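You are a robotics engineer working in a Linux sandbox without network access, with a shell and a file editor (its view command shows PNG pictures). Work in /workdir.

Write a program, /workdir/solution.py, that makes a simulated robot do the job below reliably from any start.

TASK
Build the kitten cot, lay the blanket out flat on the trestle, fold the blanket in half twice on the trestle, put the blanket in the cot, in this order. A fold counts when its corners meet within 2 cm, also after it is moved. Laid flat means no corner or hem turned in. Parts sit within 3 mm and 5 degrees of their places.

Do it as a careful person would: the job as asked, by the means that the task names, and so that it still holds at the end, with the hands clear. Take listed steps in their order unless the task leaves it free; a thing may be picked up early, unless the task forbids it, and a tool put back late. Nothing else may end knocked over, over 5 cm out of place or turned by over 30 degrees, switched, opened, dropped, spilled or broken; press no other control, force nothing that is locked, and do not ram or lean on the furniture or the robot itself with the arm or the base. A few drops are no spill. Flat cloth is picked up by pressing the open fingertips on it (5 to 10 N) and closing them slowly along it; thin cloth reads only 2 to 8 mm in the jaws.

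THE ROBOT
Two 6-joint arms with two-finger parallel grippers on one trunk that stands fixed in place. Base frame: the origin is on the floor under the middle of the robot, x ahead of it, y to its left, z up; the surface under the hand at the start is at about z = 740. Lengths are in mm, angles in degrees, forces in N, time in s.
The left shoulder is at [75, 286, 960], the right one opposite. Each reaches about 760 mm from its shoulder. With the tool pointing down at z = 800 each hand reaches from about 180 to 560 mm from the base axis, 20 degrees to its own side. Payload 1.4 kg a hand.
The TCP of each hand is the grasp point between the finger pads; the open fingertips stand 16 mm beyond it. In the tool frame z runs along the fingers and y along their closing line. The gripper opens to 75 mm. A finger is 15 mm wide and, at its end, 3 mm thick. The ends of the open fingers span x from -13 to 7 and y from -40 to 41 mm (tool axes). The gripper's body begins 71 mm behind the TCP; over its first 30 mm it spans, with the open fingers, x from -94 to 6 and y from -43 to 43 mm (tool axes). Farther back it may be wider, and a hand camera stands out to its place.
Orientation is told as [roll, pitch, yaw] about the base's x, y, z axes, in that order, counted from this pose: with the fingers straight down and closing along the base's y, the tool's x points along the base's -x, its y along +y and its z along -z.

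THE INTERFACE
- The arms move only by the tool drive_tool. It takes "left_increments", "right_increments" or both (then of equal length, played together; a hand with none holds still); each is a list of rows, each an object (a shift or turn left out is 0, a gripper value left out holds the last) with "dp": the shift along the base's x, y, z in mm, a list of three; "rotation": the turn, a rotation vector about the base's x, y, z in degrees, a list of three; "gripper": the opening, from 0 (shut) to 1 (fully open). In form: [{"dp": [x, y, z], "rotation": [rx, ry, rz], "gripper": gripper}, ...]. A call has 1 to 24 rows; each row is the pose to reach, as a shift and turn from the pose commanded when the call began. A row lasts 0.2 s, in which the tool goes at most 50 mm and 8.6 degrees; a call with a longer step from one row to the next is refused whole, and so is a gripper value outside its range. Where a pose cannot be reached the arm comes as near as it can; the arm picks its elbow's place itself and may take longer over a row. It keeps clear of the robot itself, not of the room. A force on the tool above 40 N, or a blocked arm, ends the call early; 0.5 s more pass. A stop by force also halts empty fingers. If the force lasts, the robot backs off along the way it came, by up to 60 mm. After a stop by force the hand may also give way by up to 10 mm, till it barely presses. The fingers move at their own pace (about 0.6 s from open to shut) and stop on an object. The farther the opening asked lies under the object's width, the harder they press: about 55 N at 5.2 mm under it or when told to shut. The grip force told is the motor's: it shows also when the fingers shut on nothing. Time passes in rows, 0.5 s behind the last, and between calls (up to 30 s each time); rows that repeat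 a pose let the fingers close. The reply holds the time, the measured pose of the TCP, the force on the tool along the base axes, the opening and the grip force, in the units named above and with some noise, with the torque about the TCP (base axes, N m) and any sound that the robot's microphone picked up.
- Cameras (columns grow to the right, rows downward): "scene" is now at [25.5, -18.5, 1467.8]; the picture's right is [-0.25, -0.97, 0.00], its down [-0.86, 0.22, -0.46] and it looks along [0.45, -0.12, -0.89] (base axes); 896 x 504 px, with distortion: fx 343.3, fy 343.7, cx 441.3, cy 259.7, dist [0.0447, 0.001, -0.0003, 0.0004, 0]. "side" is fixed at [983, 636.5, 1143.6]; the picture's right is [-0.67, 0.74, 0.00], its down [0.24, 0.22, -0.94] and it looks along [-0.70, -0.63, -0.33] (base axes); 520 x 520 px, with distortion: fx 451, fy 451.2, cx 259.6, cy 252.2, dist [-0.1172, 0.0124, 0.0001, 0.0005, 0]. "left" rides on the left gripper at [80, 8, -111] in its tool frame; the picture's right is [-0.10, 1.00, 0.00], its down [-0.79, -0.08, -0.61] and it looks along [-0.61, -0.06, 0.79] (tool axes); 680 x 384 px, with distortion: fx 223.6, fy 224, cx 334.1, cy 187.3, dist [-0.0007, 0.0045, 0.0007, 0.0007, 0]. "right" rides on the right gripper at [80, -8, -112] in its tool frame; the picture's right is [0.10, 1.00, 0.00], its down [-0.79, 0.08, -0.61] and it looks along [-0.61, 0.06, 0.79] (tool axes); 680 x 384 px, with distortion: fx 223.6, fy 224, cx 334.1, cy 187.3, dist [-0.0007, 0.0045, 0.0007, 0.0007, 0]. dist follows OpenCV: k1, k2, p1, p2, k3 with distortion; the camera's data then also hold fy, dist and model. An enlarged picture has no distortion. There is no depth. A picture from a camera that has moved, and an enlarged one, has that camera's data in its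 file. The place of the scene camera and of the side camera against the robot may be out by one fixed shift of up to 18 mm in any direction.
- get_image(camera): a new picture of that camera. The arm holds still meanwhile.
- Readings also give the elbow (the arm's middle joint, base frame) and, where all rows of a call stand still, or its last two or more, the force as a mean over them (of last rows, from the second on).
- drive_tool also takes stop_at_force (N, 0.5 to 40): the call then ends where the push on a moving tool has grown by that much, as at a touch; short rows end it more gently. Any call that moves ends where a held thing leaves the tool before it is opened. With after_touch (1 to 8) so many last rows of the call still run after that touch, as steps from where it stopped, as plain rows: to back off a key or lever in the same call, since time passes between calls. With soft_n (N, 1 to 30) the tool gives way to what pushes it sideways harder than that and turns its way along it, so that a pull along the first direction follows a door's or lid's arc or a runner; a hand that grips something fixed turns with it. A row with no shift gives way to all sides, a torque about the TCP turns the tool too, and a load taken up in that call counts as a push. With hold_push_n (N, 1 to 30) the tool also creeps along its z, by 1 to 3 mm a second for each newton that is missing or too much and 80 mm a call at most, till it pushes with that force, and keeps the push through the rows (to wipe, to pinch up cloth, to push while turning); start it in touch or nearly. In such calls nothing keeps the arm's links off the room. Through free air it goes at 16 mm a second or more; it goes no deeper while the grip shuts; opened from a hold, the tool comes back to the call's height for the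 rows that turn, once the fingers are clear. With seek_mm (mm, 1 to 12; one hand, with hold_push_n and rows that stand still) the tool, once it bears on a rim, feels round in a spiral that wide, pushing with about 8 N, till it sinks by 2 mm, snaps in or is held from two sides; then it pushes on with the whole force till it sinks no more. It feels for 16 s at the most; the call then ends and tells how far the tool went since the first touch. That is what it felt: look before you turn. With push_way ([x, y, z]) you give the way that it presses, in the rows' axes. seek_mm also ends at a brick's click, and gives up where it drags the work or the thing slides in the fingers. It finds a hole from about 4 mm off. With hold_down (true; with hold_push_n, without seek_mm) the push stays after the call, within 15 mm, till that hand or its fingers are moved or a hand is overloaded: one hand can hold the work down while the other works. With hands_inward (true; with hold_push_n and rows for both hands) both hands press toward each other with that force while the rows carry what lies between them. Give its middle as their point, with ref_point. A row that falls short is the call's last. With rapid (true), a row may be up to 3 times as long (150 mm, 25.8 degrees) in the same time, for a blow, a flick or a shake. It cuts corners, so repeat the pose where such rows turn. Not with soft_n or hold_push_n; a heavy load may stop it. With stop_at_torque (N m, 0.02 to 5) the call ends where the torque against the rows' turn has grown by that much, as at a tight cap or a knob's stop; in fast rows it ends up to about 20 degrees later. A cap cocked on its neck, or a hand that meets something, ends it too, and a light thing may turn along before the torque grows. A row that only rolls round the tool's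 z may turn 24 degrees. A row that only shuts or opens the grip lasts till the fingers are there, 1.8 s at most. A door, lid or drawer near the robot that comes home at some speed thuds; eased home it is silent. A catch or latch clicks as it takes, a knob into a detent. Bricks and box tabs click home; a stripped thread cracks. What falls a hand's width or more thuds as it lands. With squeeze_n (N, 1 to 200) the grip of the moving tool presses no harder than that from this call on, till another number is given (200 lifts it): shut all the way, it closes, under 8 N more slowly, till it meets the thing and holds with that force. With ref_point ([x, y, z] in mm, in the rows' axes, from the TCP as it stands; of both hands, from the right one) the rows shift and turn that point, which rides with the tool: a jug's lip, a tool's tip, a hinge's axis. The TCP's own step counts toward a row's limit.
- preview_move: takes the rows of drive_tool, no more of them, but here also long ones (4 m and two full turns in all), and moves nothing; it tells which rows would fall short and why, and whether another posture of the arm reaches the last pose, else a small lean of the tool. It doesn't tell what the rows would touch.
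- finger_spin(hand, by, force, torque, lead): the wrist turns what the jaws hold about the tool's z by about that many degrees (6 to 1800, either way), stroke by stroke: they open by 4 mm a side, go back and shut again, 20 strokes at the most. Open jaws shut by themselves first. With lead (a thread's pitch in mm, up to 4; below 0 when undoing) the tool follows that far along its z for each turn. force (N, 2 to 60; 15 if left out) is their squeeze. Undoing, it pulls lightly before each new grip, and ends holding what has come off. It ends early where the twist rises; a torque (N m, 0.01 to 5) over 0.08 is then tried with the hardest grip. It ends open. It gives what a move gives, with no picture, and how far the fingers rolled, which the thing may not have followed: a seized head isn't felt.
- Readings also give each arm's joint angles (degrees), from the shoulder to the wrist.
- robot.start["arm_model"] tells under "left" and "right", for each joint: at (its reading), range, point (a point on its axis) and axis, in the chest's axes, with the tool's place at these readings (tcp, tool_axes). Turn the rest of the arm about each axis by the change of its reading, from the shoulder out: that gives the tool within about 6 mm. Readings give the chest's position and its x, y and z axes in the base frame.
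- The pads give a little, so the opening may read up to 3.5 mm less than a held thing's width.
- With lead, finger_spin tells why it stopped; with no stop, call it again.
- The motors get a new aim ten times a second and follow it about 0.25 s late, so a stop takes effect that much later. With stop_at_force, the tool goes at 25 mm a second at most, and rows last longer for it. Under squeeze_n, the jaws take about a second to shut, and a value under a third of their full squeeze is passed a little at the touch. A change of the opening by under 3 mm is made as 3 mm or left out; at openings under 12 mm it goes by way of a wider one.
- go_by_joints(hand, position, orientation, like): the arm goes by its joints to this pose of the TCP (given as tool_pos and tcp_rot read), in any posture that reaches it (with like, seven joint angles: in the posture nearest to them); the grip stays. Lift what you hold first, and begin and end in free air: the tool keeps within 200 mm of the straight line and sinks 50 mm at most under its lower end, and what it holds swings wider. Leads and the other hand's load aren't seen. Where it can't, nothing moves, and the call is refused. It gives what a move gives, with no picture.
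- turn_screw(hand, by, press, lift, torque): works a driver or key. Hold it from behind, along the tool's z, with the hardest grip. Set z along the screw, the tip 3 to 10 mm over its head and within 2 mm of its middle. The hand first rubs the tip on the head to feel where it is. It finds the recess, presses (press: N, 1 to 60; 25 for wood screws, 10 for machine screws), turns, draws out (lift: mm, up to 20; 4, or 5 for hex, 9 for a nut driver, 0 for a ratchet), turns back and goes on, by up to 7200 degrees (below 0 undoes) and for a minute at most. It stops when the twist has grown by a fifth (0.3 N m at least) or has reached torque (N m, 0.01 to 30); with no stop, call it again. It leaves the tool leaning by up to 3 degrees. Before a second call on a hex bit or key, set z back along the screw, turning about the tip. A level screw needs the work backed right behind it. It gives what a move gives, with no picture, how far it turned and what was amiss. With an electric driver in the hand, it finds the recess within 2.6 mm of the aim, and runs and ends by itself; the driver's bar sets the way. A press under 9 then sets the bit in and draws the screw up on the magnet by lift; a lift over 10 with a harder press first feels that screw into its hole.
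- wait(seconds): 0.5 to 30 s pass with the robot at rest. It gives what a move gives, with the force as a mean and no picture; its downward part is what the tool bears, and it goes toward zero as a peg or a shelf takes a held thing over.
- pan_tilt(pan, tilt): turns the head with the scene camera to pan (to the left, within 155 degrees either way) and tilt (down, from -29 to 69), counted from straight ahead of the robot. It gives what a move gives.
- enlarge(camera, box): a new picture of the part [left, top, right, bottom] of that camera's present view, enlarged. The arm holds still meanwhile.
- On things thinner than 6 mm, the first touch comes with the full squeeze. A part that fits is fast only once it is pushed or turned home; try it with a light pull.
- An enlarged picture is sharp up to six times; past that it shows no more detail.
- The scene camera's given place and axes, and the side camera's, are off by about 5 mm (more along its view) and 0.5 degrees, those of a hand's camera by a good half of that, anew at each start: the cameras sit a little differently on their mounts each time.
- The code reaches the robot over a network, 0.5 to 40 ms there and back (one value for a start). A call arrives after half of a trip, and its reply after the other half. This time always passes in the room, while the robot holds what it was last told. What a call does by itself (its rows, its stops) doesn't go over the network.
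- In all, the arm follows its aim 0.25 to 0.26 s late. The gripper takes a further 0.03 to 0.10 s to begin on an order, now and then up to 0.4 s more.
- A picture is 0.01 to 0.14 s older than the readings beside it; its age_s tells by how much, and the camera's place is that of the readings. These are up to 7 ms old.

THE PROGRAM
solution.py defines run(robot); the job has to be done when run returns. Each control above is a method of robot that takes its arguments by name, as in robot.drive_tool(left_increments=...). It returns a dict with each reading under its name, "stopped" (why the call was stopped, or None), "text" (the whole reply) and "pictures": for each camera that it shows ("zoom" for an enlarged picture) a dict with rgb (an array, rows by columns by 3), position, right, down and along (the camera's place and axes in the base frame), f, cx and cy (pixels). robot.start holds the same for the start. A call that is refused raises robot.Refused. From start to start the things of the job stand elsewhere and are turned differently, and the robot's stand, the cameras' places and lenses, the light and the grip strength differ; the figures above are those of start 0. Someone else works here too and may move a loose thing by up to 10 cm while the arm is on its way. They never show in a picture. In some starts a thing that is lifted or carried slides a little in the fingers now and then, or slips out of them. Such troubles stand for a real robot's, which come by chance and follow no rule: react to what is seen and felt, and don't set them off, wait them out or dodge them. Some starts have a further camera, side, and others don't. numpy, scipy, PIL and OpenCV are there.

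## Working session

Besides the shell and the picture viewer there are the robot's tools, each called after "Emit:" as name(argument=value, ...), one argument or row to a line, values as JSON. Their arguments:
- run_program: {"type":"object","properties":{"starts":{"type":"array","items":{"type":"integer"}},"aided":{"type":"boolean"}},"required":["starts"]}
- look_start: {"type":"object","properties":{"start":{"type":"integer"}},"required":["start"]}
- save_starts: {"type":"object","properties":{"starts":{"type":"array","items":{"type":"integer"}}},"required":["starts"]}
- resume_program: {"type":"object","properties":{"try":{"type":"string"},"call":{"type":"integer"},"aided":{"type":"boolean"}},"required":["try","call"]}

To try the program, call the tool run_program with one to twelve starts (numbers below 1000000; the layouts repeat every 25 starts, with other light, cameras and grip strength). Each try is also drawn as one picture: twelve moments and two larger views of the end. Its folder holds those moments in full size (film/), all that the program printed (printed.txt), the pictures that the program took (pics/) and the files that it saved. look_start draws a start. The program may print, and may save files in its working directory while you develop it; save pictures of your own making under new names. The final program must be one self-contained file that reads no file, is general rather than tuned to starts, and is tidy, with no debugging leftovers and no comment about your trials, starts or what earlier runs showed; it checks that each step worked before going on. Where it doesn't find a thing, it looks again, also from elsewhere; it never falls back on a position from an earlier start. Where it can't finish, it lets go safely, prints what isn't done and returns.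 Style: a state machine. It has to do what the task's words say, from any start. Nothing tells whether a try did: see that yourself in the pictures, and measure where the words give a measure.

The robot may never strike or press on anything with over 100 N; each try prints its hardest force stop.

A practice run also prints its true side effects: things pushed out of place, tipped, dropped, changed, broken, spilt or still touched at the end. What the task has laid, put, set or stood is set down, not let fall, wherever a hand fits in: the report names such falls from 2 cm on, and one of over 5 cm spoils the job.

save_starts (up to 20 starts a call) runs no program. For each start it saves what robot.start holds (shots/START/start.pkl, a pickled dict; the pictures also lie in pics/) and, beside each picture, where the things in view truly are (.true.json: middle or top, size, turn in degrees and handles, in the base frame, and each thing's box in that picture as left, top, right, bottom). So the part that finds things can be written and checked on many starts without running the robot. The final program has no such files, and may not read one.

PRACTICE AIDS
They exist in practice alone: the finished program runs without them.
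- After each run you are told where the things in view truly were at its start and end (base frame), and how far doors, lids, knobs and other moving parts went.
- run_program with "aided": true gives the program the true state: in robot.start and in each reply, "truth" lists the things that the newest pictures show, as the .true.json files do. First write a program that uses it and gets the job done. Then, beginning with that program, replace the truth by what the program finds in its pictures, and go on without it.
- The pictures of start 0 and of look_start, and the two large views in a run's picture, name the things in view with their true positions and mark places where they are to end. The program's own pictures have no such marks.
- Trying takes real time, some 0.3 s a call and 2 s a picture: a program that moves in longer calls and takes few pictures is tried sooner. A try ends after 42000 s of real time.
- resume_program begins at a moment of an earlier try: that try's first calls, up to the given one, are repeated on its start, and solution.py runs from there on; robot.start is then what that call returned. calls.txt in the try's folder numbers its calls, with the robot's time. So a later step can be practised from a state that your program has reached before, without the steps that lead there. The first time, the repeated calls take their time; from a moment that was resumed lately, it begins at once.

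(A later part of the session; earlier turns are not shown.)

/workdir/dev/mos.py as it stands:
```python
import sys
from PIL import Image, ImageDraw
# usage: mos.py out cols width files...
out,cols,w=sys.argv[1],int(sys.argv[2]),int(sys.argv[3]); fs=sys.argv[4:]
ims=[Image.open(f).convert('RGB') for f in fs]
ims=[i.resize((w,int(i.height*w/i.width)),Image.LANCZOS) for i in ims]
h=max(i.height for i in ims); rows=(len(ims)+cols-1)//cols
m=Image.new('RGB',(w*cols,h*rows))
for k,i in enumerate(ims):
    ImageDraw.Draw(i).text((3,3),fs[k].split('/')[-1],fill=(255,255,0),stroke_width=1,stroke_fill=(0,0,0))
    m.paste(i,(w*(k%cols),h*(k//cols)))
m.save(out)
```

View /tmp/m.png

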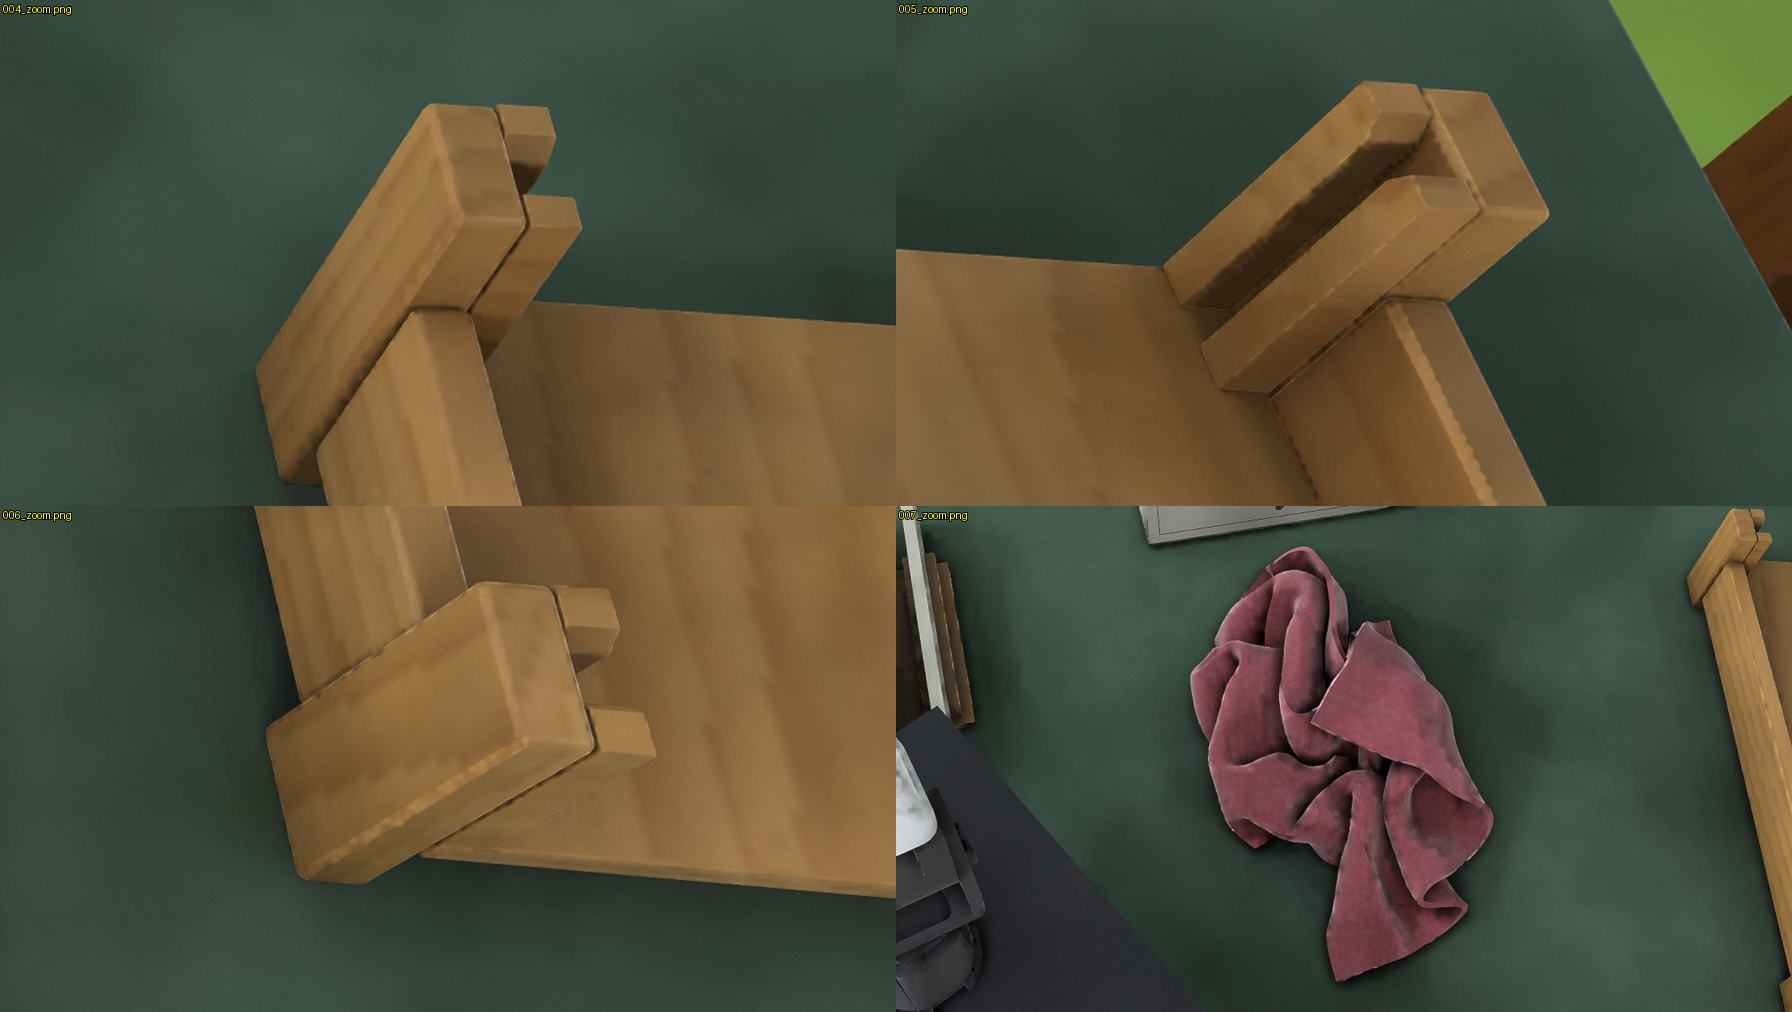

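```bash
cd /workdir; cat > /tmp/a.py <<'E'
import pickle,numpy as np
from scipy.spatial.transform import Rotation as Ro
np.set_printoptions(precision=2,suppress=True,linewidth=150)
for s in (0,3,17):
  st=pickle.load(open(f'shots/{s}/start.pkl','rb'))
  for h in ('left','right'):
    m=st['arm_model'][h]
    q=np.array([0,0,0,90,90,90,0.])
    T=np.eye(4);P=[];A=[]
    for i in range(7):
        if i==2: continue
        a=np.array(m['axis'][i]);p=np.array(m['point'][i])
        P.append(T[:3,:3]@p+T[:3,3]);A.append(T[:3,:3]@a)
        R=Ro.from_rotvec(a*np.radians(q[i]-m['at'][i])).as_matrix()
        D=np.eye(4);D[:3,:3]=R;D[:3,3]=p-R@p
        T=T@D
    print(s,h,'tcp',T[:3,:3]@m['tcp']+T[:3,3],(T[:3,:3]@np.array(m['tool_axes']).T).ravel())
    if s==0: print(np.c_[P,A])
# head
rows=[]
for s in range(40):
  st=pickle.load(open(f'shots/{s}/start.pkl','rb'))
  c=st['pictures']['scene'];R=np.array([c['right'],c['down'],c['along']]).T
  rows.append((st['head pan, tilt'],c['position'],R))
  if s<25: print(s,st['left_tool_pos'],st['right_tool_pos'],st['head pan, tilt'],[ (st['pictures'][k]['f'],st['pictures'][k]['rgb'].shape[:2]) for k in ('scene','left','right')])
A=np.vstack([np.c_[np.eye(3),r[2]] for r in rows]);b=np.hstack([r[1] for r in rows])
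x=np.linalg.lstsq(A,b,rcond=None)[0];print(x,np.abs(A@x-b).max())
E
python3 /tmp/a.py
cat > /tmp/b.py <<'E'
import json,glob,numpy as np
for s in range(25):
    d={}
    for s2 in (s,s+25):
      for f in glob.glob(f'/workdir/shots/{s2}/pics/*.true.json'):
        for o in json.load(open(f))['things']: d[o['name']]=o
    T=d['trestle'];a=np.radians(T['yaw']+90);R=np.array([[np.cos(a),-np.sin(a)],[np.sin(a),np.cos(a)]])
    f=lambda p:[int(x) for x in np.round(R.T@(np.array(p[:2])-T['top'][:2]))]+[int(p[2]-740)]
    print(s,T['top'][:2],T['yaw'],'rack',f(d['board rack']['centre'])[:2],d['board rack']['yaw']-T['yaw']-90,'bl',[f(c) for c in d['blanket']['own_corners']],'leaf',(f(d['cot leaflet']['centre'])[:2],d['cot leaflet']['yaw']-T['yaw']) if 'cot leaflet' in d else None)
E
python3 /tmp/b.py
```

```text
0 left tcp [281.01 299.98  83.71] [-1.  0. -0.  0.  1.  0.  0. -0. -1.]
[[ 60.   300.   -40.9    0.     0.    -1.  ]
 [ 80.02 300.01  -0.     0.     1.     0.  ]
 [ 79.97 299.96 264.03   0.     1.    -0.  ]
 [325.   299.91 323.96   0.     1.     0.  ]
 [364.43 299.98 249.93   1.    -0.    -0.  ]
 [324.99 299.94 214.64   0.    -0.     1.  ]]
0 right tcp [ 281.02 -299.98   83.68] [-1.  0. -0.  0.  1. -0.  0. -0. -1.]
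[[  60.   -300.    -40.9     0.      0.      1.  ]
 [  80.04 -299.98   -0.      0.      1.      0.  ]
 [  79.99 -299.93  264.02    0.      1.      0.  ]
 [ 325.01 -299.94  323.98    0.      1.      0.  ]
 [ 364.48 -299.97  249.99   -1.      0.      0.  ]
 [ 325.04 -299.97  214.68   -0.     -0.     -1.  ]]
3 left tcp [281.   300.08  83.72] [-1.  0. -0.  0.  1. -0.  0. -0. -1.]
3 right tcp [ 281.04 -299.97   83.69] [-1.  0.  0.  0.  1.  0. -0. -0. -1.]
17 left tcp [281.09 299.97  83.67] [-1.  0. -0.  0.  1. -0.  0. -0. -1.]
17 right tcp [ 281.02 -300.03   83.76] [-1.  0. -0.  0.  1. -0.  0. -0. -1.]
0 [267.2, 63.9, 982.1] [289.7, -165.7, 979.6] [-14.5, 62.4] [(343.3, (504, 896)), (223.6, (384, 680)), (223.6, (384, 680))]
1 [282.4, 432.4, 978.4] [340.9, -198.7, 979.2] [2.3, 56.8] [(395.3, (504, 896)), (223.6, (384, 680)), (223.6, (384, 680))]
2 [294.2, 412.4, 976.7] [284.7, -173.6, 1013.2] [2.7, 55.1] [(409.2, (504, 896)), (223.6, (384, 680)), (223.6, (384, 680))]
3 [68.6, 570.9, 972.5] [272.5, 3.5, 978.7] [28.5, 52.6] [(322.6, (504, 896)), (223.6, (384, 680)), (223.6, (384, 680))]
4 [285.8, 422.9, 977.7] [286.3, -172.1, 1001.2] [2.0, 58.2] [(405.3, (504, 896)), (223.6, (384, 680)), (223.6, (384, 680))]
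5 [258.3, 468.4, 979.4] [315.0, -111.9, 979.4] [-7.0, 54.9] [(413.2, (504, 896)), (223.6, (384, 680)), (223.6, (384, 680))]
6 [69.7, 570.9, 972.5] [306.0, -300.0, 978.0] [49.5, 56.6] [(420.6, (504, 896)), (223.6, (384, 680)), (223.6, (384, 680))]
7 [305.1, 380.4, 978.0] [314.7, -352.1, 980.1] [-6.3, 61.8] [(302.5, (504, 896)), (223.6, (384, 680)), (223.6, (384, 680))]
8 [85.1, 642.8, 980.9] [268.7, 45.6, 977.2] [46.5, 57.2] [(358.6, (504, 896)), (223.6, (384, 680)), (223.6, (384, 680))]
9 [306.2, 383.5, 977.8] [334.4, -372.0, 979.3] [0.8, 58.1] [(343.1, (504, 896)), (223.6, (384, 680)), (223.6, (384, 680))]
10 [266.0, 463.8, 1028.5] [301.1, -144.1, 979.7] [-2.4, 59.8] [(330.4, (504, 896)), (223.6, (384, 680)), (223.6, (384, 680))]
11 [292.1, 411.4, 977.8] [279.4, -182.2, 1003.1] [1.0, 56.5] [(350.8, (504, 896)), (223.6, (384, 680)), (223.6, (384, 680))]
12 [294.9, 407.5, 977.1] [357.6, -244.2, 979.1] [5.5, 56.2] [(388.0, (504, 896)), (223.6, (384, 680)), (223.6, (384, 680))]
13 [248.8, 475.1, 1017.2] [311.0, -120.7, 979.2] [-4.5, 65.4] [(332.0, (504, 896)), (223.6, (384, 680)), (223.6, (384, 680))]
14 [282.4, 437.3, 979.4] [352.8, -222.9, 979.2] [3.1, 58.1] [(422.2, (504, 896)), (223.6, (384, 680)), (223.6, (384, 680))]
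15 [290.8, 417.1, 978.2] [322.1, -228.2, 979.8] [5.3, 58.0] [(328.0, (504, 896)), (223.6, (384, 680)), (223.6, (384, 680))]
16 [301.3, 142.7, 980.0] [263.5, -73.0, 979.7] [-8.7, 58.9] [(352.6, (504, 896)), (223.6, (384, 680)), (223.6, (384, 680))]
17 [254.3, 472.7, 978.9] [261.4, -80.6, 979.0] [-5.6, 54.8] [(403.6, (504, 896)), (223.6, (384, 680)), (223.6, (384, 680))]
18 [280.4, 442.5, 978.2] [293.6, -159.7, 979.7] [1.4, 57.3] [(359.4, (504, 896)), (223.6, (384, 680)), (223.6, (384, 680))]
19 [315.9, 347.9, 979.1] [265.2, -292.4, 980.1] [-9.1, 58.7] [(360.2, (504, 896)), (223.6, (384, 680)), (223.6, (384, 680))]
20 [295.8, 408.9, 981.5] [293.7, -266.8, 980.0] [-5.1, 59.9] [(331.9, (504, 896)), (223.6, (384, 680)), (223.6, (384, 680))]
21 [306.8, 376.5, 978.7] [285.0, -272.1, 1033.5] [0.2, 54.5] [(372.1, (504, 896)), (223.6, (384, 680)), (223.6, (384, 680))]
22 [258.0, 470.6, 980.4] [256.0, -93.4, 1023.4] [-17.6, 53.9] [(307.8, (504, 896)), (223.6, (384, 680)), (223.6, (384, 680))]
23 [307.8, 382.9, 979.2] [288.2, -269.4, 1003.4] [-0.4, 60.5] [(415.2, (504, 896)), (223.6, (384, 680)), (223.6, (384, 680))]
24 [300.6, 397.9, 978.5] [302.6, -249.5, 979.7] [5.4, 61.8] [(416.6, (504, 896)), (223.6, (384, 680)), (223.6, (384, 680))]
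[ -46.01    0.01 1554.9     0.01  -25.06  111.47] 0.0971539617974031
0 [530.0, 0.0] -90.0 rack [-169, 267] 15.0 bl [[-207, 18, 7], [-96, 46, 12], [-203, -59, 54], [-339, -143, 3]] leaf None
1 [580.0, -50.0] -90.0 rack [-99, 363] 25.0 bl [[-150, 66, 3], [-3, 66, 12], [-173, -122, 9], [-298, -54, 3]] leaf None
2 [630.0, -100.0] -90.0 rack [-206, 356] 17.0 bl [[-144, 78, 4], [-34, 94, 13], [-180, -10, 53], [-286, -77, 3]] leaf None
3 [481.0, 410.0] -45.0 rack [-156, 419] 10.0 bl [[-151, -2, 4], [-14, 44, 15], [-113, -76, 63], [-250, -147, 3]] leaf None
4 [580.0, -50.0] -90.0 rack [-98, 274] -26.0 bl [[-186, 129, 3], [-39, 119, 13], [-91, -146, 3], [-336, 18, 3]] leaf None
5 [580.0, 50.0] -90.0 rack [-132, 260] 25.0 bl [[-166, 72, 3], [-22, 97, 15], [-138, -27, 69], [-286, -57, 3]] leaf None
6 [516.0, 375.0] -45.0 rack [-90, 359] 18.0 bl [[-162, 105, 3], [-13, 94, 3], [-163, 45, 61], [-327, 19, 3]] leaf None
7 [580.0, -150.0] -90.0 rack [-189, 349] -14.0 bl [[-161, 85, 20], [-65, 123, 16], [-133, -27, 64], [-272, -104, 3]] leaf None
8 [516.0, 375.0] -45.0 rack [-42, 378] -29.0 bl [[-112, 104, 4], [-8, 114, 15], [-120, 8, 50], [-267, -42, 3]] leaf None
9 [580.0, -150.0] -90.0 rack [-214, 371] 12.0 bl [[-179, 12, 3], [-38, 8, 5], [-191, -65, 41], [-337, -122, 4]] leaf None
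10 [530.0, 0.0] -90.0 rack [-70, 438] -6.0 bl [[-202, -23, 4], [-62, 27, 15], [-171, -96, 49], [-302, -168, 3]] leaf None
11 [630.0, -100.0] -90.0 rack [-92, 332] 7.0 bl [[-200, 94, 3], [-62, 91, 9], [-206, 46, 65], [-363, -15, 3]] leaf None
12 [630.0, -100.0] -90.0 rack [-193, 307] 12.0 bl [[-207, -2, 15], [-76, 31, 11], [-200, -96, 36], [-329, -152, 3]] leaf None
13 [580.0, 50.0] -90.0 rack [-193, 361] 20.0 bl [[-214, 17, 3], [-81, 76, 14], [-166, -58, 59], [-311, -133, 3]] leaf None
14 [580.0, -50.0] -90.0 rack [-145, 406] 6.0 bl [[-204, 19, 20], [-78, 35, 18], [-191, -94, 79], [-334, -132, 3]] leaf None
15 [630.0, -100.0] -90.0 rack [-101, 390] -15.0 bl [[-219, 32, 12], [-89, 51, 14], [-217, -64, 48], [-351, -116, 3]] leaf None
16 [580.0, 50.0] -90.0 rack [-166, 286] -15.0 bl [[-186, 105, 3], [-74, 123, 13], [-204, 18, 34], [-329, -45, 3]] leaf None
17 [580.0, 50.0] -90.0 rack [-137, 312] 30.0 bl [[-138, 58, 6], [-6, 93, 14], [-111, -25, 55], [-250, -82, 3]] leaf None
18 [580.0, -50.0] -90.0 rack [-48, 435] -5.0 bl [[-214, 2, 7], [-87, 74, 14], [-169, -106, 63], [-302, -147, 3]] leaf None
19 [580.0, -250.0] -90.0 rack [-188, 421] -30.0 bl [[-239, 12, 3], [-111, 57, 11], [-223, -82, 50], [-351, -127, 6]] leaf None
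20 [630.0, -100.0] -90.0 rack [-171, 315] -1.0 bl [[-206, 62, 21], [-99, 99, 14], [-189, -59, 71], [-335, -92, 3]] leaf None
21 [580.0, -150.0] -90.0 rack [-120, 275] -9.0 bl [[-207, 65, 3], [-71, 119, 15], [-167, -5, 63], [-305, -88, 3]] leaf None
22 [580.0, 50.0] -90.0 rack [-102, 290] 3.0 bl [[-145, 76, 3], [2, 74, 9], [-144, 10, 47], [-294, -33, 5]] leaf None
23 [530.0, -150.0] -90.0 rack [-96, 406] 13.0 bl [[-140, 22, 5], [-20, 79, 9], [-126, -93, 52], [-245, -116, 6]] leaf ([130, 27], -7.0)
24 [530.0, -100.0] -90.0 rack [-162, 327] -11.0 bl [[-228, 9, 4], [-96, 68, 14], [-179, -59, 71], [-323, -138, 3]] leaf None
```

```bash
cd /workdir; mkdir -p src; cat > src/a_base.py <<'E'
"""Builds the kitten cot, spreads the blanket, folds it twice and lays it in the cot."""
import itertools

import cv2
import numpy as np
from scipy import ndimage, optimize
from scipy.spatial.transform import Rotation

HANDS = ("left", "right")
SIDE = {"left": 1.0, "right": -1.0}
OTHER = {"left": "right", "right": "left"}
EX, EY, EZ = np.eye(3)
TABLE_Z = 740.0


# ---------------------------------------------------------------- geometry

def unit(v):
    v = np.asarray(v, float)
    return v / np.maximum(np.linalg.norm(v, axis=-1, keepdims=True), 1e-12)


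def norm(v):
    return np.linalg.norm(v, axis=-1)


def turn(axis, degrees=1.0):
    return Rotation.from_rotvec(np.radians(degrees) * np.asarray(axis, float)).as_matrix()


def turn_vector(rotation):
    return np.degrees(Rotation.from_matrix(rotation).as_rotvec())


def frame(rotation=np.eye(3), origin=(0, 0, 0)):
    pose = np.eye(4)
    pose[:3, :3], pose[:3, 3] = rotation, origin
    return pose


def shift(x, y=None, z=None):
    return frame(origin=x if y is None else (x, y, z))


def inverse(pose):
    return frame(pose[:3, :3].T, -pose[:3, :3].T @ pose[:3, 3])


def apply(pose, points):
    return np.asarray(points, float) @ pose[:3, :3].T + pose[:3, 3]


def blend(a, b, share):
    rotation = turn(turn_vector(b[:3, :3] @ a[:3, :3].T), share) @ a[:3, :3]
    return frame(rotation, a[:3, 3] + share * (b[:3, 3] - a[:3, 3]))


def apart(a, b):
    """Distance (mm) and angle (degrees) between two poses."""
    return norm(a[:3, 3] - b[:3, 3]), norm(turn_vector(a[:3, :3] @ b[:3, :3].T))


def heading(v):
    return np.degrees(np.arctan2(v[1], v[0]))


def toward(degrees):
    return np.array([np.cos(np.radians(degrees)), np.sin(np.radians(degrees)), 0.0])


def wrap(degrees):
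    return (degrees + 180.0) % 360.0 - 180.0


def at_height(point, z):
    return np.array([point[0], point[1], z], float)


# ---------------------------------------------------------------- arm kinematics

DOWN = np.diag([-1.0, 1.0, -1.0])
ARM_BASE = {hand: np.array([60.0, 300.0 * SIDE[hand], 960.0]) for hand in HANDS}
SHOULDER, UPPER_ARM, FOREARM, WRIST = 20.0, 264.0, np.hypot(245.0, 60.0), 74.0
FOREARM_KINK = np.degrees(np.arctan2(60.0, 245.0))
WRIST_TO_TCP = np.array([44.0, 0.0, 166.3])
JOINT_RANGE = {
    "left": np.array([[-173, 148], [-88, 118], [2, 175], [-88, 88], [-88, 88], [-118, 118.0]]),
    "right": np.array([[-148, 173], [-88, 118], [2, 175], [-88, 88], [-88, 88], [-118, 118.0]]),
}


def arm_points(hand, joints):
    """Shoulder, elbow and the two wrist joints, and the pose of the tool."""
    swing, shoulder, elbow, wrist, bend, roll = joints
    out = toward(swing)
    points = [ARM_BASE[hand] + SHOULDER * out]
    for length, angle in ((UPPER_ARM, shoulder), (FOREARM, shoulder + elbow - FOREARM_KINK),
                          (WRIST, shoulder + elbow + wrist)):
        angle = np.radians(angle)
        points.append(points[-1] + length * (np.sin(angle) * out + np.cos(angle) * EZ))
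    pitch = shoulder + elbow + wrist - 180.0
    rotation = turn(EZ, swing) @ Rotation.from_euler("YXZ", [pitch, bend, roll], True).as_matrix() @ DOWN
    return points, frame(rotation, points[-1] + rotation @ WRIST_TO_TCP)


def tool_pose(hand, joints):
    return arm_points(hand, joints)[1]


def solve_arm(hand, poses):
    """Joint angles for one tool pose or many, and the slack (degrees) to the nearest limit."""
    rotation = poses[..., :3, :3]
    x, y, z = np.moveaxis(poses[..., :3, 3] - rotation @ WRIST_TO_TCP - ARM_BASE[hand], -1, 0)
    swing = np.arctan2(y, x)
    c, s = np.cos(swing)[..., None], np.sin(swing)[..., None]
    m = rotation @ DOWN
    ahead, across = c * m[..., 0, :] + s * m[..., 1, :], c * m[..., 1, :] - s * m[..., 0, :]
    pitch = np.arctan2(ahead[..., 2], m[..., 2, 2])
    bend = -np.arcsin(np.clip(across[..., 2], -1, 1))
    roll = np.arctan2(across[..., 0], across[..., 1])
    out, up = np.hypot(x, y) - SHOULDER + WRIST * np.sin(pitch), z + WRIST * np.cos(pitch)
    span = np.hypot(out, up)
    knee = np.arccos(np.clip((span ** 2 - UPPER_ARM ** 2 - FOREARM ** 2) / (2 * UPPER_ARM * FOREARM), -1, 1))
    shoulder = np.arctan2(out, up) - np.arctan2(FOREARM * np.sin(knee), UPPER_ARM + FOREARM * np.cos(knee))
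    elbow = knee + np.radians(FOREARM_KINK)
    joints = np.degrees(np.stack([swing, shoulder, elbow, pitch + np.pi - shoulder - elbow, bend, roll], -1))
    limits = JOINT_RANGE[hand]
    slack = np.minimum(joints - limits[:, 0], limits[:, 1] - joints).min(-1)
    return joints, np.minimum(slack, (UPPER_ARM + FOREARM - span) / 2.0)


# ---------------------------------------------------------------- pictures

class Picture:
    """A picture with its camera: maps between pixels and the base frame."""

    def __init__(self, data):
        self.rgb = np.ascontiguousarray(data["rgb"], np.uint8)
        axes = Rotation.from_matrix(np.array([data["right"], data["down"], data["along"]]).T)
        self.pose = frame(axes.as_matrix(), data["position"])
        self.focal = np.array([data["f"], data.get("fy", data["f"])], float)
        self.middle = np.array([data["cx"], data["cy"]], float)
        self.lens = np.array(data.get("dist", np.zeros(5)), float)
        self.size = np.array(self.rgb.shape[1::-1])

    @property
    def eye(self):
        return self.pose[:3, 3]

    def _distort(self, p):
        k1, k2, p1, p2, k3 = self.lens
        x, y = p[..., 0], p[..., 1]
        r2 = x * x + y * y
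        gain = 1 + r2 * (k1 + r2 * (k2 + r2 * k3))
        return np.stack([x * gain + 2 * p1 * x * y + p2 * (r2 + 2 * x * x),
                         y * gain + 2 * p2 * x * y + p1 * (r2 + 2 * y * y)], -1)

    def pixels(self, points):
        local = (np.asarray(points, float) - self.eye) @ self.pose[:3, :3]
        flat = local[..., :2] / np.maximum(local[..., 2:], 1.0)
        return (self._distort(flat) if self.lens.any() else flat) * self.focal + self.middle

    def rays(self, pixels):
        seen = flat = (np.asarray(pixels, float) - self.middle) / self.focal
        for _ in range(8 if self.lens.any() else 0):
            flat = flat + 0.9 * (seen - self._distort(flat))
        return unit(np.concatenate([flat, np.ones(flat.shape[:-1] + (1,))], -1) @ self.pose[:3, :3].T)

    def on_level(self, pixels, z):
        rays = self.rays(pixels)
        return self.eye + rays * ((z - self.eye[2]) / np.minimum(rays[..., 2], -1e-3))[..., None]

    def shows(self, pixels, margin=0):
        return np.all((pixels >= margin) & (pixels <= self.size - 1 - margin), -1)


def sample(image, pixels):
    """Values of an image at fractional pixels of any shape; zero outside."""
    flat = np.asarray(pixels, np.float32).reshape(-1, 2)
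    count = len(flat)
    flat = np.concatenate([flat, np.zeros((1024 - count % 1024, 2), np.float32)]).reshape(-1, 1024, 2)
    values = cv2.remap(image, flat, None, cv2.INTER_LINEAR)
    return values.reshape((-1,) + image.shape[2:])[:count].reshape(np.shape(pixels)[:-1] + image.shape[2:])
E
cat > dev/lib.py <<'E'
import glob,json,os,sys,pickle,time
for _f in sorted(glob.glob('/workdir/src/*.py')):
    exec(compile(open(_f).read(),_f,'exec'))
from PIL import Image
np.set_printoptions(precision=1,suppress=True,linewidth=170)
def load(path):
    d=json.load(open(path[:-4]+'.json')); d['rgb']=np.array(Image.open(path).convert('RGB'))
    p=Picture(d); p.path=path; return p
def save(path,img): Image.fromarray(np.asarray(img).astype(np.uint8)).save(path)
def mosaic(imgs,cols,path='/tmp/m.png',w=None):
    imgs=[np.dstack([i]*3) if i.ndim==2 else i for i in imgs]
    if w: imgs=[cv2.resize(i,(w,int(i.shape[0]*w/i.shape[1])),interpolation=cv2.INTER_AREA) for i in imgs]
    h=max(i.shape[0] for i in imgs);w=max(i.shape[1] for i in imgs);rows=-(-len(imgs)//cols)
    m=np.zeros((h*rows,w*cols,3),np.uint8)
    for k,i in enumerate(imgs): m[h*(k//cols):h*(k//cols)+i.shape[0],w*(k%cols):w*(k%cols)+i.shape[1]]=i
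    save(path,m)
def label(img,t,at=(4,14)):
    cv2.putText(img,str(t),at,0,0.5,(0,0,0),3);cv2.putText(img,str(t),at,0,0.5,(255,255,0),1);return img
def truth(s):
    d={}
    for s2 in (s%25,s%25+25):
        for f in glob.glob(f'/workdir/shots/{s2}/pics/*.true.json'):
            for o in json.load(open(f))['things']: d[o['name']]=o
    return d
E
cat > src/b_rig.py <<'E'


# ---------------------------------------------------------------- the robot

class Trouble(Exception):
    """A step did not work out."""


class Rig:
    """Moves the arms to absolute poses and takes pictures."""

    ROW_MM, ROW_DEGREES, ROWS = 45.0, 8.0, 24

    def __init__(self, robot):
        self.robot = robot
        self.reading = robot.start
        self.aim = {hand: self.pose(hand) for hand in HANDS}

    def pose(self, hand):
        rotation = Rotation.from_euler("xyz", self.reading[hand + "_tcp_rot"], True).as_matrix()
        return frame(rotation @ DOWN, self.reading[hand + "_tool_pos"])

    def joints(self, hand):
        q, side = self.reading[hand + "_joint angles"], SIDE[hand]
        return np.array([-side * q[0], q[1], q[3], q[4], side * (q[5] - 90.0), side * q[6]])

    def gap(self, hand):
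        return self.reading[hand + "_finger_gap"]

    def force(self, hand):
        return np.array(self.reading[hand + "_contact_force"])

    def play(self, tracks, grips=None, **options):
        """Plays a list of poses for each hand, one pose a row; tells why it was stopped, if so."""
        length = max(map(len, tracks.values()))
        for first in range(0, length, self.ROWS):
            rows, last = {}, {}
            for hand, track in tracks.items():
                aim = self.aim[hand]
                rows[hand + "_increments"] = []
                for i in range(first, min(first + self.ROWS, length)):
                    last[hand] = pose = track[min(i, len(track) - 1)]
                    row = {"dp": (pose[:3, 3] - aim[:3, 3]).round(3).tolist(),
                           "rotation": turn_vector(pose[:3, :3] @ aim[:3, :3].T).round(3).tolist()}
                    if grips and hand in grips:
                        openings = np.atleast_1d(grips[hand])
                        row["gripper"] = float(np.clip(openings[min(i, len(openings) - 1)] / 75.0, 0, 1))
                    rows[hand + "_increments"].append(row)
            self.reading = self.robot.drive_tool(**rows, **options)
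            self.aim.update(last)
            if self.reading["stopped"]:
                self.aim.update({hand: self.pose(hand) for hand in tracks})
                return self.reading["stopped"]
        return None

    def line(self, start, end, pace=1.0, rows=1):
        distance, angle = apart(start, end)
        rows = max(rows, int(np.ceil(max(distance / self.ROW_MM, angle / self.ROW_DEGREES) / pace)))
        return [blend(start, end, (i + 1) / rows) for i in range(rows)]

    def sweep(self, hand, start, end, pace=1.0):
        """Rows for a move in which every joint turns evenly."""
        for rows in itertools.count(max(1, int(np.abs(end - start).max() / 12 / pace))):
            track = [tool_pose(hand, q) for q in np.linspace(start, end, rows + 1)]
            steps = np.array([apart(a, b) for a, b in zip(track, track[1:])])
            if (steps <= pace * np.array([self.ROW_MM, self.ROW_DEGREES])).all():
                return track[1:]

    def picture(self, camera="scene"):
        return Picture(self.robot.get_image(camera=camera)["pictures"][camera])

    def close_up(self, view, points, margin=4, camera="scene"):
        pixels = view.pixels(points)
        low, high = np.maximum(pixels.min(0) - margin, 0), np.minimum(pixels.max(0) + margin, view.size)
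        box = [int(low[0]), int(low[1]), int(np.ceil(high[0])), int(np.ceil(high[1]))]
        return Picture(self.robot.enlarge(camera=camera, box=box)["pictures"]["zoom"])
E
cat > /tmp/a.py <<'E'
import sys; sys.path.insert(0,'/workdir/dev')
from lib import *
class R: pass
r=R(); r.start=pickle.load(open('/workdir/shots/3/start.pkl','rb'))
g=Rig(r)
for h in HANDS:
    print(g.joints(h),solve_arm(h,g.pose(h)),apart(tool_pose(h,g.joints(h)),g.pose(h)))
    q=np.array([30,10,80,20,30,-50.]);print(solve_arm(h,tool_pose(h,q)))
    print(arm_points(h,np.array([130*SIDE[h],10,90,75,0,0.])))
E
python3 /tmp/a.py
cat > solution.py <<'E'
import sys; sys.path.insert(0,'/workdir/dev')
from lib import *
def box(c,size,yaw):
    return np.array([np.array(c)+turn(EZ,yaw)@(np.array(s)*size/2) for s in itertools.product((-1,1),repeat=3)])
def run(robot):
    t0=time.time()
    g=Rig(robot)
    T={o['name']:o for o in robot.start['truth']}
    goal={h:np.array([135*SIDE[h],15,75,80,0,0.]) for h in HANDS}
    print(g.play({h:g.sweep(h,g.joints(h),goal[h]) for h in HANDS}))
    for h in HANDS: print(h,g.joints(h)-goal[h],g.pose(h)[:3,3]-g.aim[h][:3,3],g.force(h))
    v=g.picture()
    c=T['cot']; yaw=c['yaw']; c=np.array(c['top'])
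    b=T['blanket']['centre']
    for dp in (-35,35):
        robot.pan_tilt(pan=heading(np.array(b)+46*EX)+dp,tilt=55); v=g.picture()
        g.close_up(v,box(b,[300,300,40],yaw))
    r=T['board rack']
    robot.pan_tilt(pan=heading(np.array(r['centre'])+46*EX),tilt=57); v=g.picture()
    g.close_up(v,box(at_height(r['centre'],820),[280,100,160],r['yaw']))
    robot.pan_tilt(pan=heading(c+46*EX),tilt=50); v=g.picture()
    g.close_up(v,box(at_height(c,782),[298,376,85],yaw))
    for sx in (-1,1):
        for sy in (-1,1):
            g.close_up(v,box(at_height(c,782)+turn(EZ,yaw)@[sx*135,sy*170,0],[30,40,85],yaw),2)
    print('real',t0,time.time()-t0)
E
```

```text
[ 78.8   1.  105.3  73.9   0.4 -78.7] (array([ 78.8,   1. , 105.3,  73.8,   0.4, -78.7]), np.float64(14.1901812399053)) (np.float64(0.4386115400119499), np.float64(0.03611215738006505))
(array([ 30.,  10.,  80.,  20.,  30., -50.]), np.float64(41.91242147295665))
([array([ 47.1, 315.3, 960. ]), array([  17.7,  350.4, 1220. ]), array([-144.1,  543.2, 1236.5]), array([-148.3,  548.2, 1162.8])], array([[   0.6,   -0.8,   -0.1, -129.4],
       [  -0.8,   -0.6,    0.1,  525.7],
       [  -0.1,    0. ,   -1. ,  993.3],
       [   0. ,    0. ,    0. ,    1. ]]))
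[ 49.7  28.8  68.7  82.7   0.2 -49.6] (array([ 49.7,  28.8,  68.7,  82.6,   0.2, -49.6]), np.float64(5.364981203094899)) (np.float64(0.38550249775674233), np.float64(0.08501421458909568))
(array([ 30.,  10.,  80.,  20.,  30., -50.]), np.float64(41.91242147295662))
([array([  47.1, -315.3,  960. ]), array([  17.7, -350.4, 1220. ]), array([-144.1, -543.2, 1236.5]), array([-148.3, -548.2, 1162.8])], array([[   0.6,    0.8,   -0.1, -129.4],
       [   0.8,   -0.6,   -0.1, -525.7],
       [  -0.1,    0. ,   -1. ,  993.3],
       [   0. ,    0. ,    0. ,    1. ]]))
```

Emit:
run_program(
  starts=[0,3,8,19],
  aided=true,
)

```text
start 0: the program ran to its end; ended at 12 s after 18 calls; force stops 0; side effects: none; picture: runs/004_start0/film.png
truly, at the start (base frame, mm): headboard middle [354.0, 291.0, 820.0], turned 15.0 degrees; footboard middle [367.0, 243.0, 781.0], turned 15.0 degrees; blanket middle [349.0, -56.0, 763.0], its own corners [[323.0, 18.0, 747.0], [434.0, 46.0, 752.0], [327.0, -59.0, 794.0], [191.0, -143.0, 743.0]], 22% lying open; trestle top [530.0, 0.0, 740.0], turned -90.0 degrees; cot top [385.0, -420.0, 768.0], turned -90.0 degrees; board rack middle [361.0, 267.0, 753.0], turned 15.0 degrees; kitten cot middle [385.0, -420.0, 782.0], turned -90.0 degrees
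truly, at the end (base frame, mm): headboard middle [354.0, 291.0, 820.0], turned 15.0 degrees; footboard middle [367.0, 243.0, 781.0], turned 15.0 degrees; blanket middle [349.0, -56.0, 763.0], its own corners [[323.0, 18.0, 747.0], [434.0, 46.0, 752.0], [327.0, -59.0, 794.0], [191.0, -143.0, 743.0]], 22% lying open; trestle top [530.0, 0.0, 740.0], turned -90.0 degrees; cot top [385.0, -420.0, 768.0], turned -90.0 degrees
None
left [-0.3  0.2 -1.1  0.   0.1  0.2] [-1.7  3.7  3.8] [0.5 1.7 2.5]
right [ 0.1 -0.5  0.6 -0.3 -0.  -0.3] [1.4 0.2 0.1] [-0.3  0.9 -0.4]
real 1798964504.416124 17.327414751052856

start 3: the program ran to its end; ended at 13 s after 19 calls; force stops 0; side effects: none; picture: runs/004_start3/film.png
truly, at the start (base frame, mm): headboard middle [54.0, 610.0, 820.0], turned 55.0 degrees; footboard middle [95.0, 582.0, 781.0], turned 55.0 degrees; blanket middle [456.0, 299.0, 764.0], its own corners [[376.0, 302.0, 744.0], [440.0, 431.0, 755.0], [455.0, 276.0, 803.0], [408.0, 129.0, 743.0]], 23% lying open; trestle top [481.0, 410.0, 740.0], turned -45.0 degrees; cot top [675.0, 11.0, 768.0], turned -45.0 degrees; board rack middle [75.0, 596.0, 753.0], turned 55.0 degrees
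truly, at the end (base frame, mm): headboard middle [54.0, 610.0, 820.0], turned 55.0 degrees; footboard middle [95.0, 582.0, 781.0], turned 55.0 degrees; blanket middle [456.0, 299.0, 764.0], its own corners [[376.0, 302.0, 744.0], [440.0, 431.0, 755.0], [455.0, 276.0, 803.0], [408.0, 129.0, 743.0]], 23% lying open; trestle top [481.0, 410.0, 740.0], turned -45.0 degrees; cot top [675.0, 11.0, 768.0], turned -45.0 degrees; board rack middle [75.0, 596.0, 753.0], turned 55.0 degrees
None
left [-0.2  0.   0.  -0.1 -0.1 -0.2] [0.6 0.8 0.1] [ 1.9 -1.4 -1.6]
right [ 0.1  0.7 -0.4  0.2 -0.  -0.3] [-0.3 -1.5 -2.1] [ 0.2 -0.9  0.6]
real 1798964506.2897387 18.01913547515869

start 8: the program ran to its end; ended at 14 s after 19 calls; force stops 0; side effects: none; picture: runs/004_start8/film.png
truly, at the start (base frame, mm): headboard middle [212.0, 636.0, 820.0], turned 16.0 degrees; footboard middle [226.0, 588.0, 781.0], turned 16.0 degrees; blanket middle [431.0, 316.0, 764.0], its own corners [[363.0, 369.0, 744.0], [430.0, 450.0, 755.0], [425.0, 296.0, 790.0], [357.0, 157.0, 743.0]], 23% lying open; trestle top [516.0, 375.0, 740.0], turned -45.0 degrees; cot top [711.0, -25.0, 768.0], turned -45.0 degrees; board rack middle [219.0, 612.0, 753.0], turned 16.0 degrees
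truly, at the end (base frame, mm): headboard middle [212.0, 636.0, 820.0], turned 16.0 degrees; footboard middle [226.0, 588.0, 781.0], turned 16.0 degrees; blanket middle [431.0, 316.0, 764.0], its own corners [[363.0, 369.0, 744.0], [430.0, 450.0, 755.0], [425.0, 296.0, 790.0], [357.0, 157.0, 743.0]], 23% lying open; trestle top [516.0, 375.0, 740.0], turned -45.0 degrees; cot top [711.0, -25.0, 768.0], turned -45.0 degrees
None
left [-0.1  0.5 -0.3  0.1  0.  -0.3] [-0.5  0.8 -1.2] [ 0.5 -0.8 -2.1]
right [ 0.1  0.6  0.  -0.2  0.1 -0.2] [-0.4 -2.  -2.9] [-5.  -5.   4.3]
real 1798964503.3681955 19.7475163936615

start 19: the program ran to its end; ended at 11 s after 18 calls; force stops 0; side effects: none; picture: runs/004_start19/film.png
truly, at the start (base frame, mm): headboard middle [404.0, 193.0, 820.0], turned -30.0 degrees; footboard middle [379.0, 150.0, 781.0], turned -30.0 degrees; blanket middle [399.0, -301.0, 765.0], its own corners [[341.0, -238.0, 743.0], [469.0, -193.0, 751.0], [357.0, -332.0, 790.0], [229.0, -377.0, 746.0]], 21% lying open; trestle top [580.0, -250.0, 740.0], turned -90.0 degrees; cot top [435.0, -670.0, 768.0], turned -90.0 degrees; board rack middle [392.0, 171.0, 753.0], turned -30.0 degrees
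truly, at the end (base frame, mm): headboard middle [404.0, 193.0, 820.0], turned -30.0 degrees; footboard middle [379.0, 150.0, 781.0], turned -30.0 degrees; blanket middle [399.0, -301.0, 765.0], its own corners [[341.0, -238.0, 743.0], [469.0, -193.0, 751.0], [357.0, -332.0, 790.0], [229.0, -377.0, 746.0]], 21% lying open; trestle top [580.0, -250.0, 740.0], turned -90.0 degrees; cot top [435.0, -670.0, 768.0], turned -90.0 degrees
None
left [-0.1  0.  -0.5  0.3  0.  -0.1] [0.3 0.8 2.2] [ 0.4  0.4 -0.3]
right [ 0.1 -0.5  1.2 -0.8  0.2 -0.2] [ 2.1 -0.3 -2.5] [ 4.7  3.3 -4.1]
real 1798964505.5527406 17.13600492477417
```

```bash
cd /workdir; ls runs/004_start3/pics/*.png runs/004_start0/pics/*.png | tr '\n' ' '; python3 dev/mos.py /tmp/m.png 2 896 runs/004_start3/pics/01[12]*.png runs/004_start8/pics/012*.png runs/004_start0/pics/011*.png runs/004_start19/pics/01[14]*.png
```

```text
runs/004_start0/pics/000_left.png runs/004_start0/pics/000_right.png runs/004_start0/pics/000_scene.png runs/004_start0/pics/000_side.png runs/004_start0/pics/003_scene.png runs/004_start0/pics/005_scene.png runs/004_start0/pics/006_zoom.png runs/004_start0/pics/008_scene.png runs/004_start0/pics/009_zoom.png runs/004_start0/pics/011_scene.png runs/004_start0/pics/012_zoom.png runs/004_start0/pics/014_scene.png runs/004_start0/pics/015_zoom.png runs/004_start0/pics/016_zoom.png runs/004_start0/pics/017_zoom.png runs/004_start0/pics/018_zoom.png runs/004_start0/pics/019_zoom.png runs/004_start3/pics/000_left.png runs/004_start3/pics/000_right.png runs/004_start3/pics/000_scene.png runs/004_start3/pics/000_side.png runs/004_start3/pics/004_scene.png runs/004_start3/pics/006_scene.png runs/004_start3/pics/007_zoom.png runs/004_start3/pics/009_scene.png runs/004_start3/pics/010_zoom.png runs/004_start3/pics/012_scene.png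 runs/004_start3/pics/013_zoom.png runs/004_start3/pics/015_scene.png runs/004_start3/pics/016_zoom.png runs/004_start3/pics/017_zoom.png runs/004_start3/pics/018_zoom.png runs/004_start3/pics/019_zoom.png runs/004_start3/pics/020_zoom.png 
```

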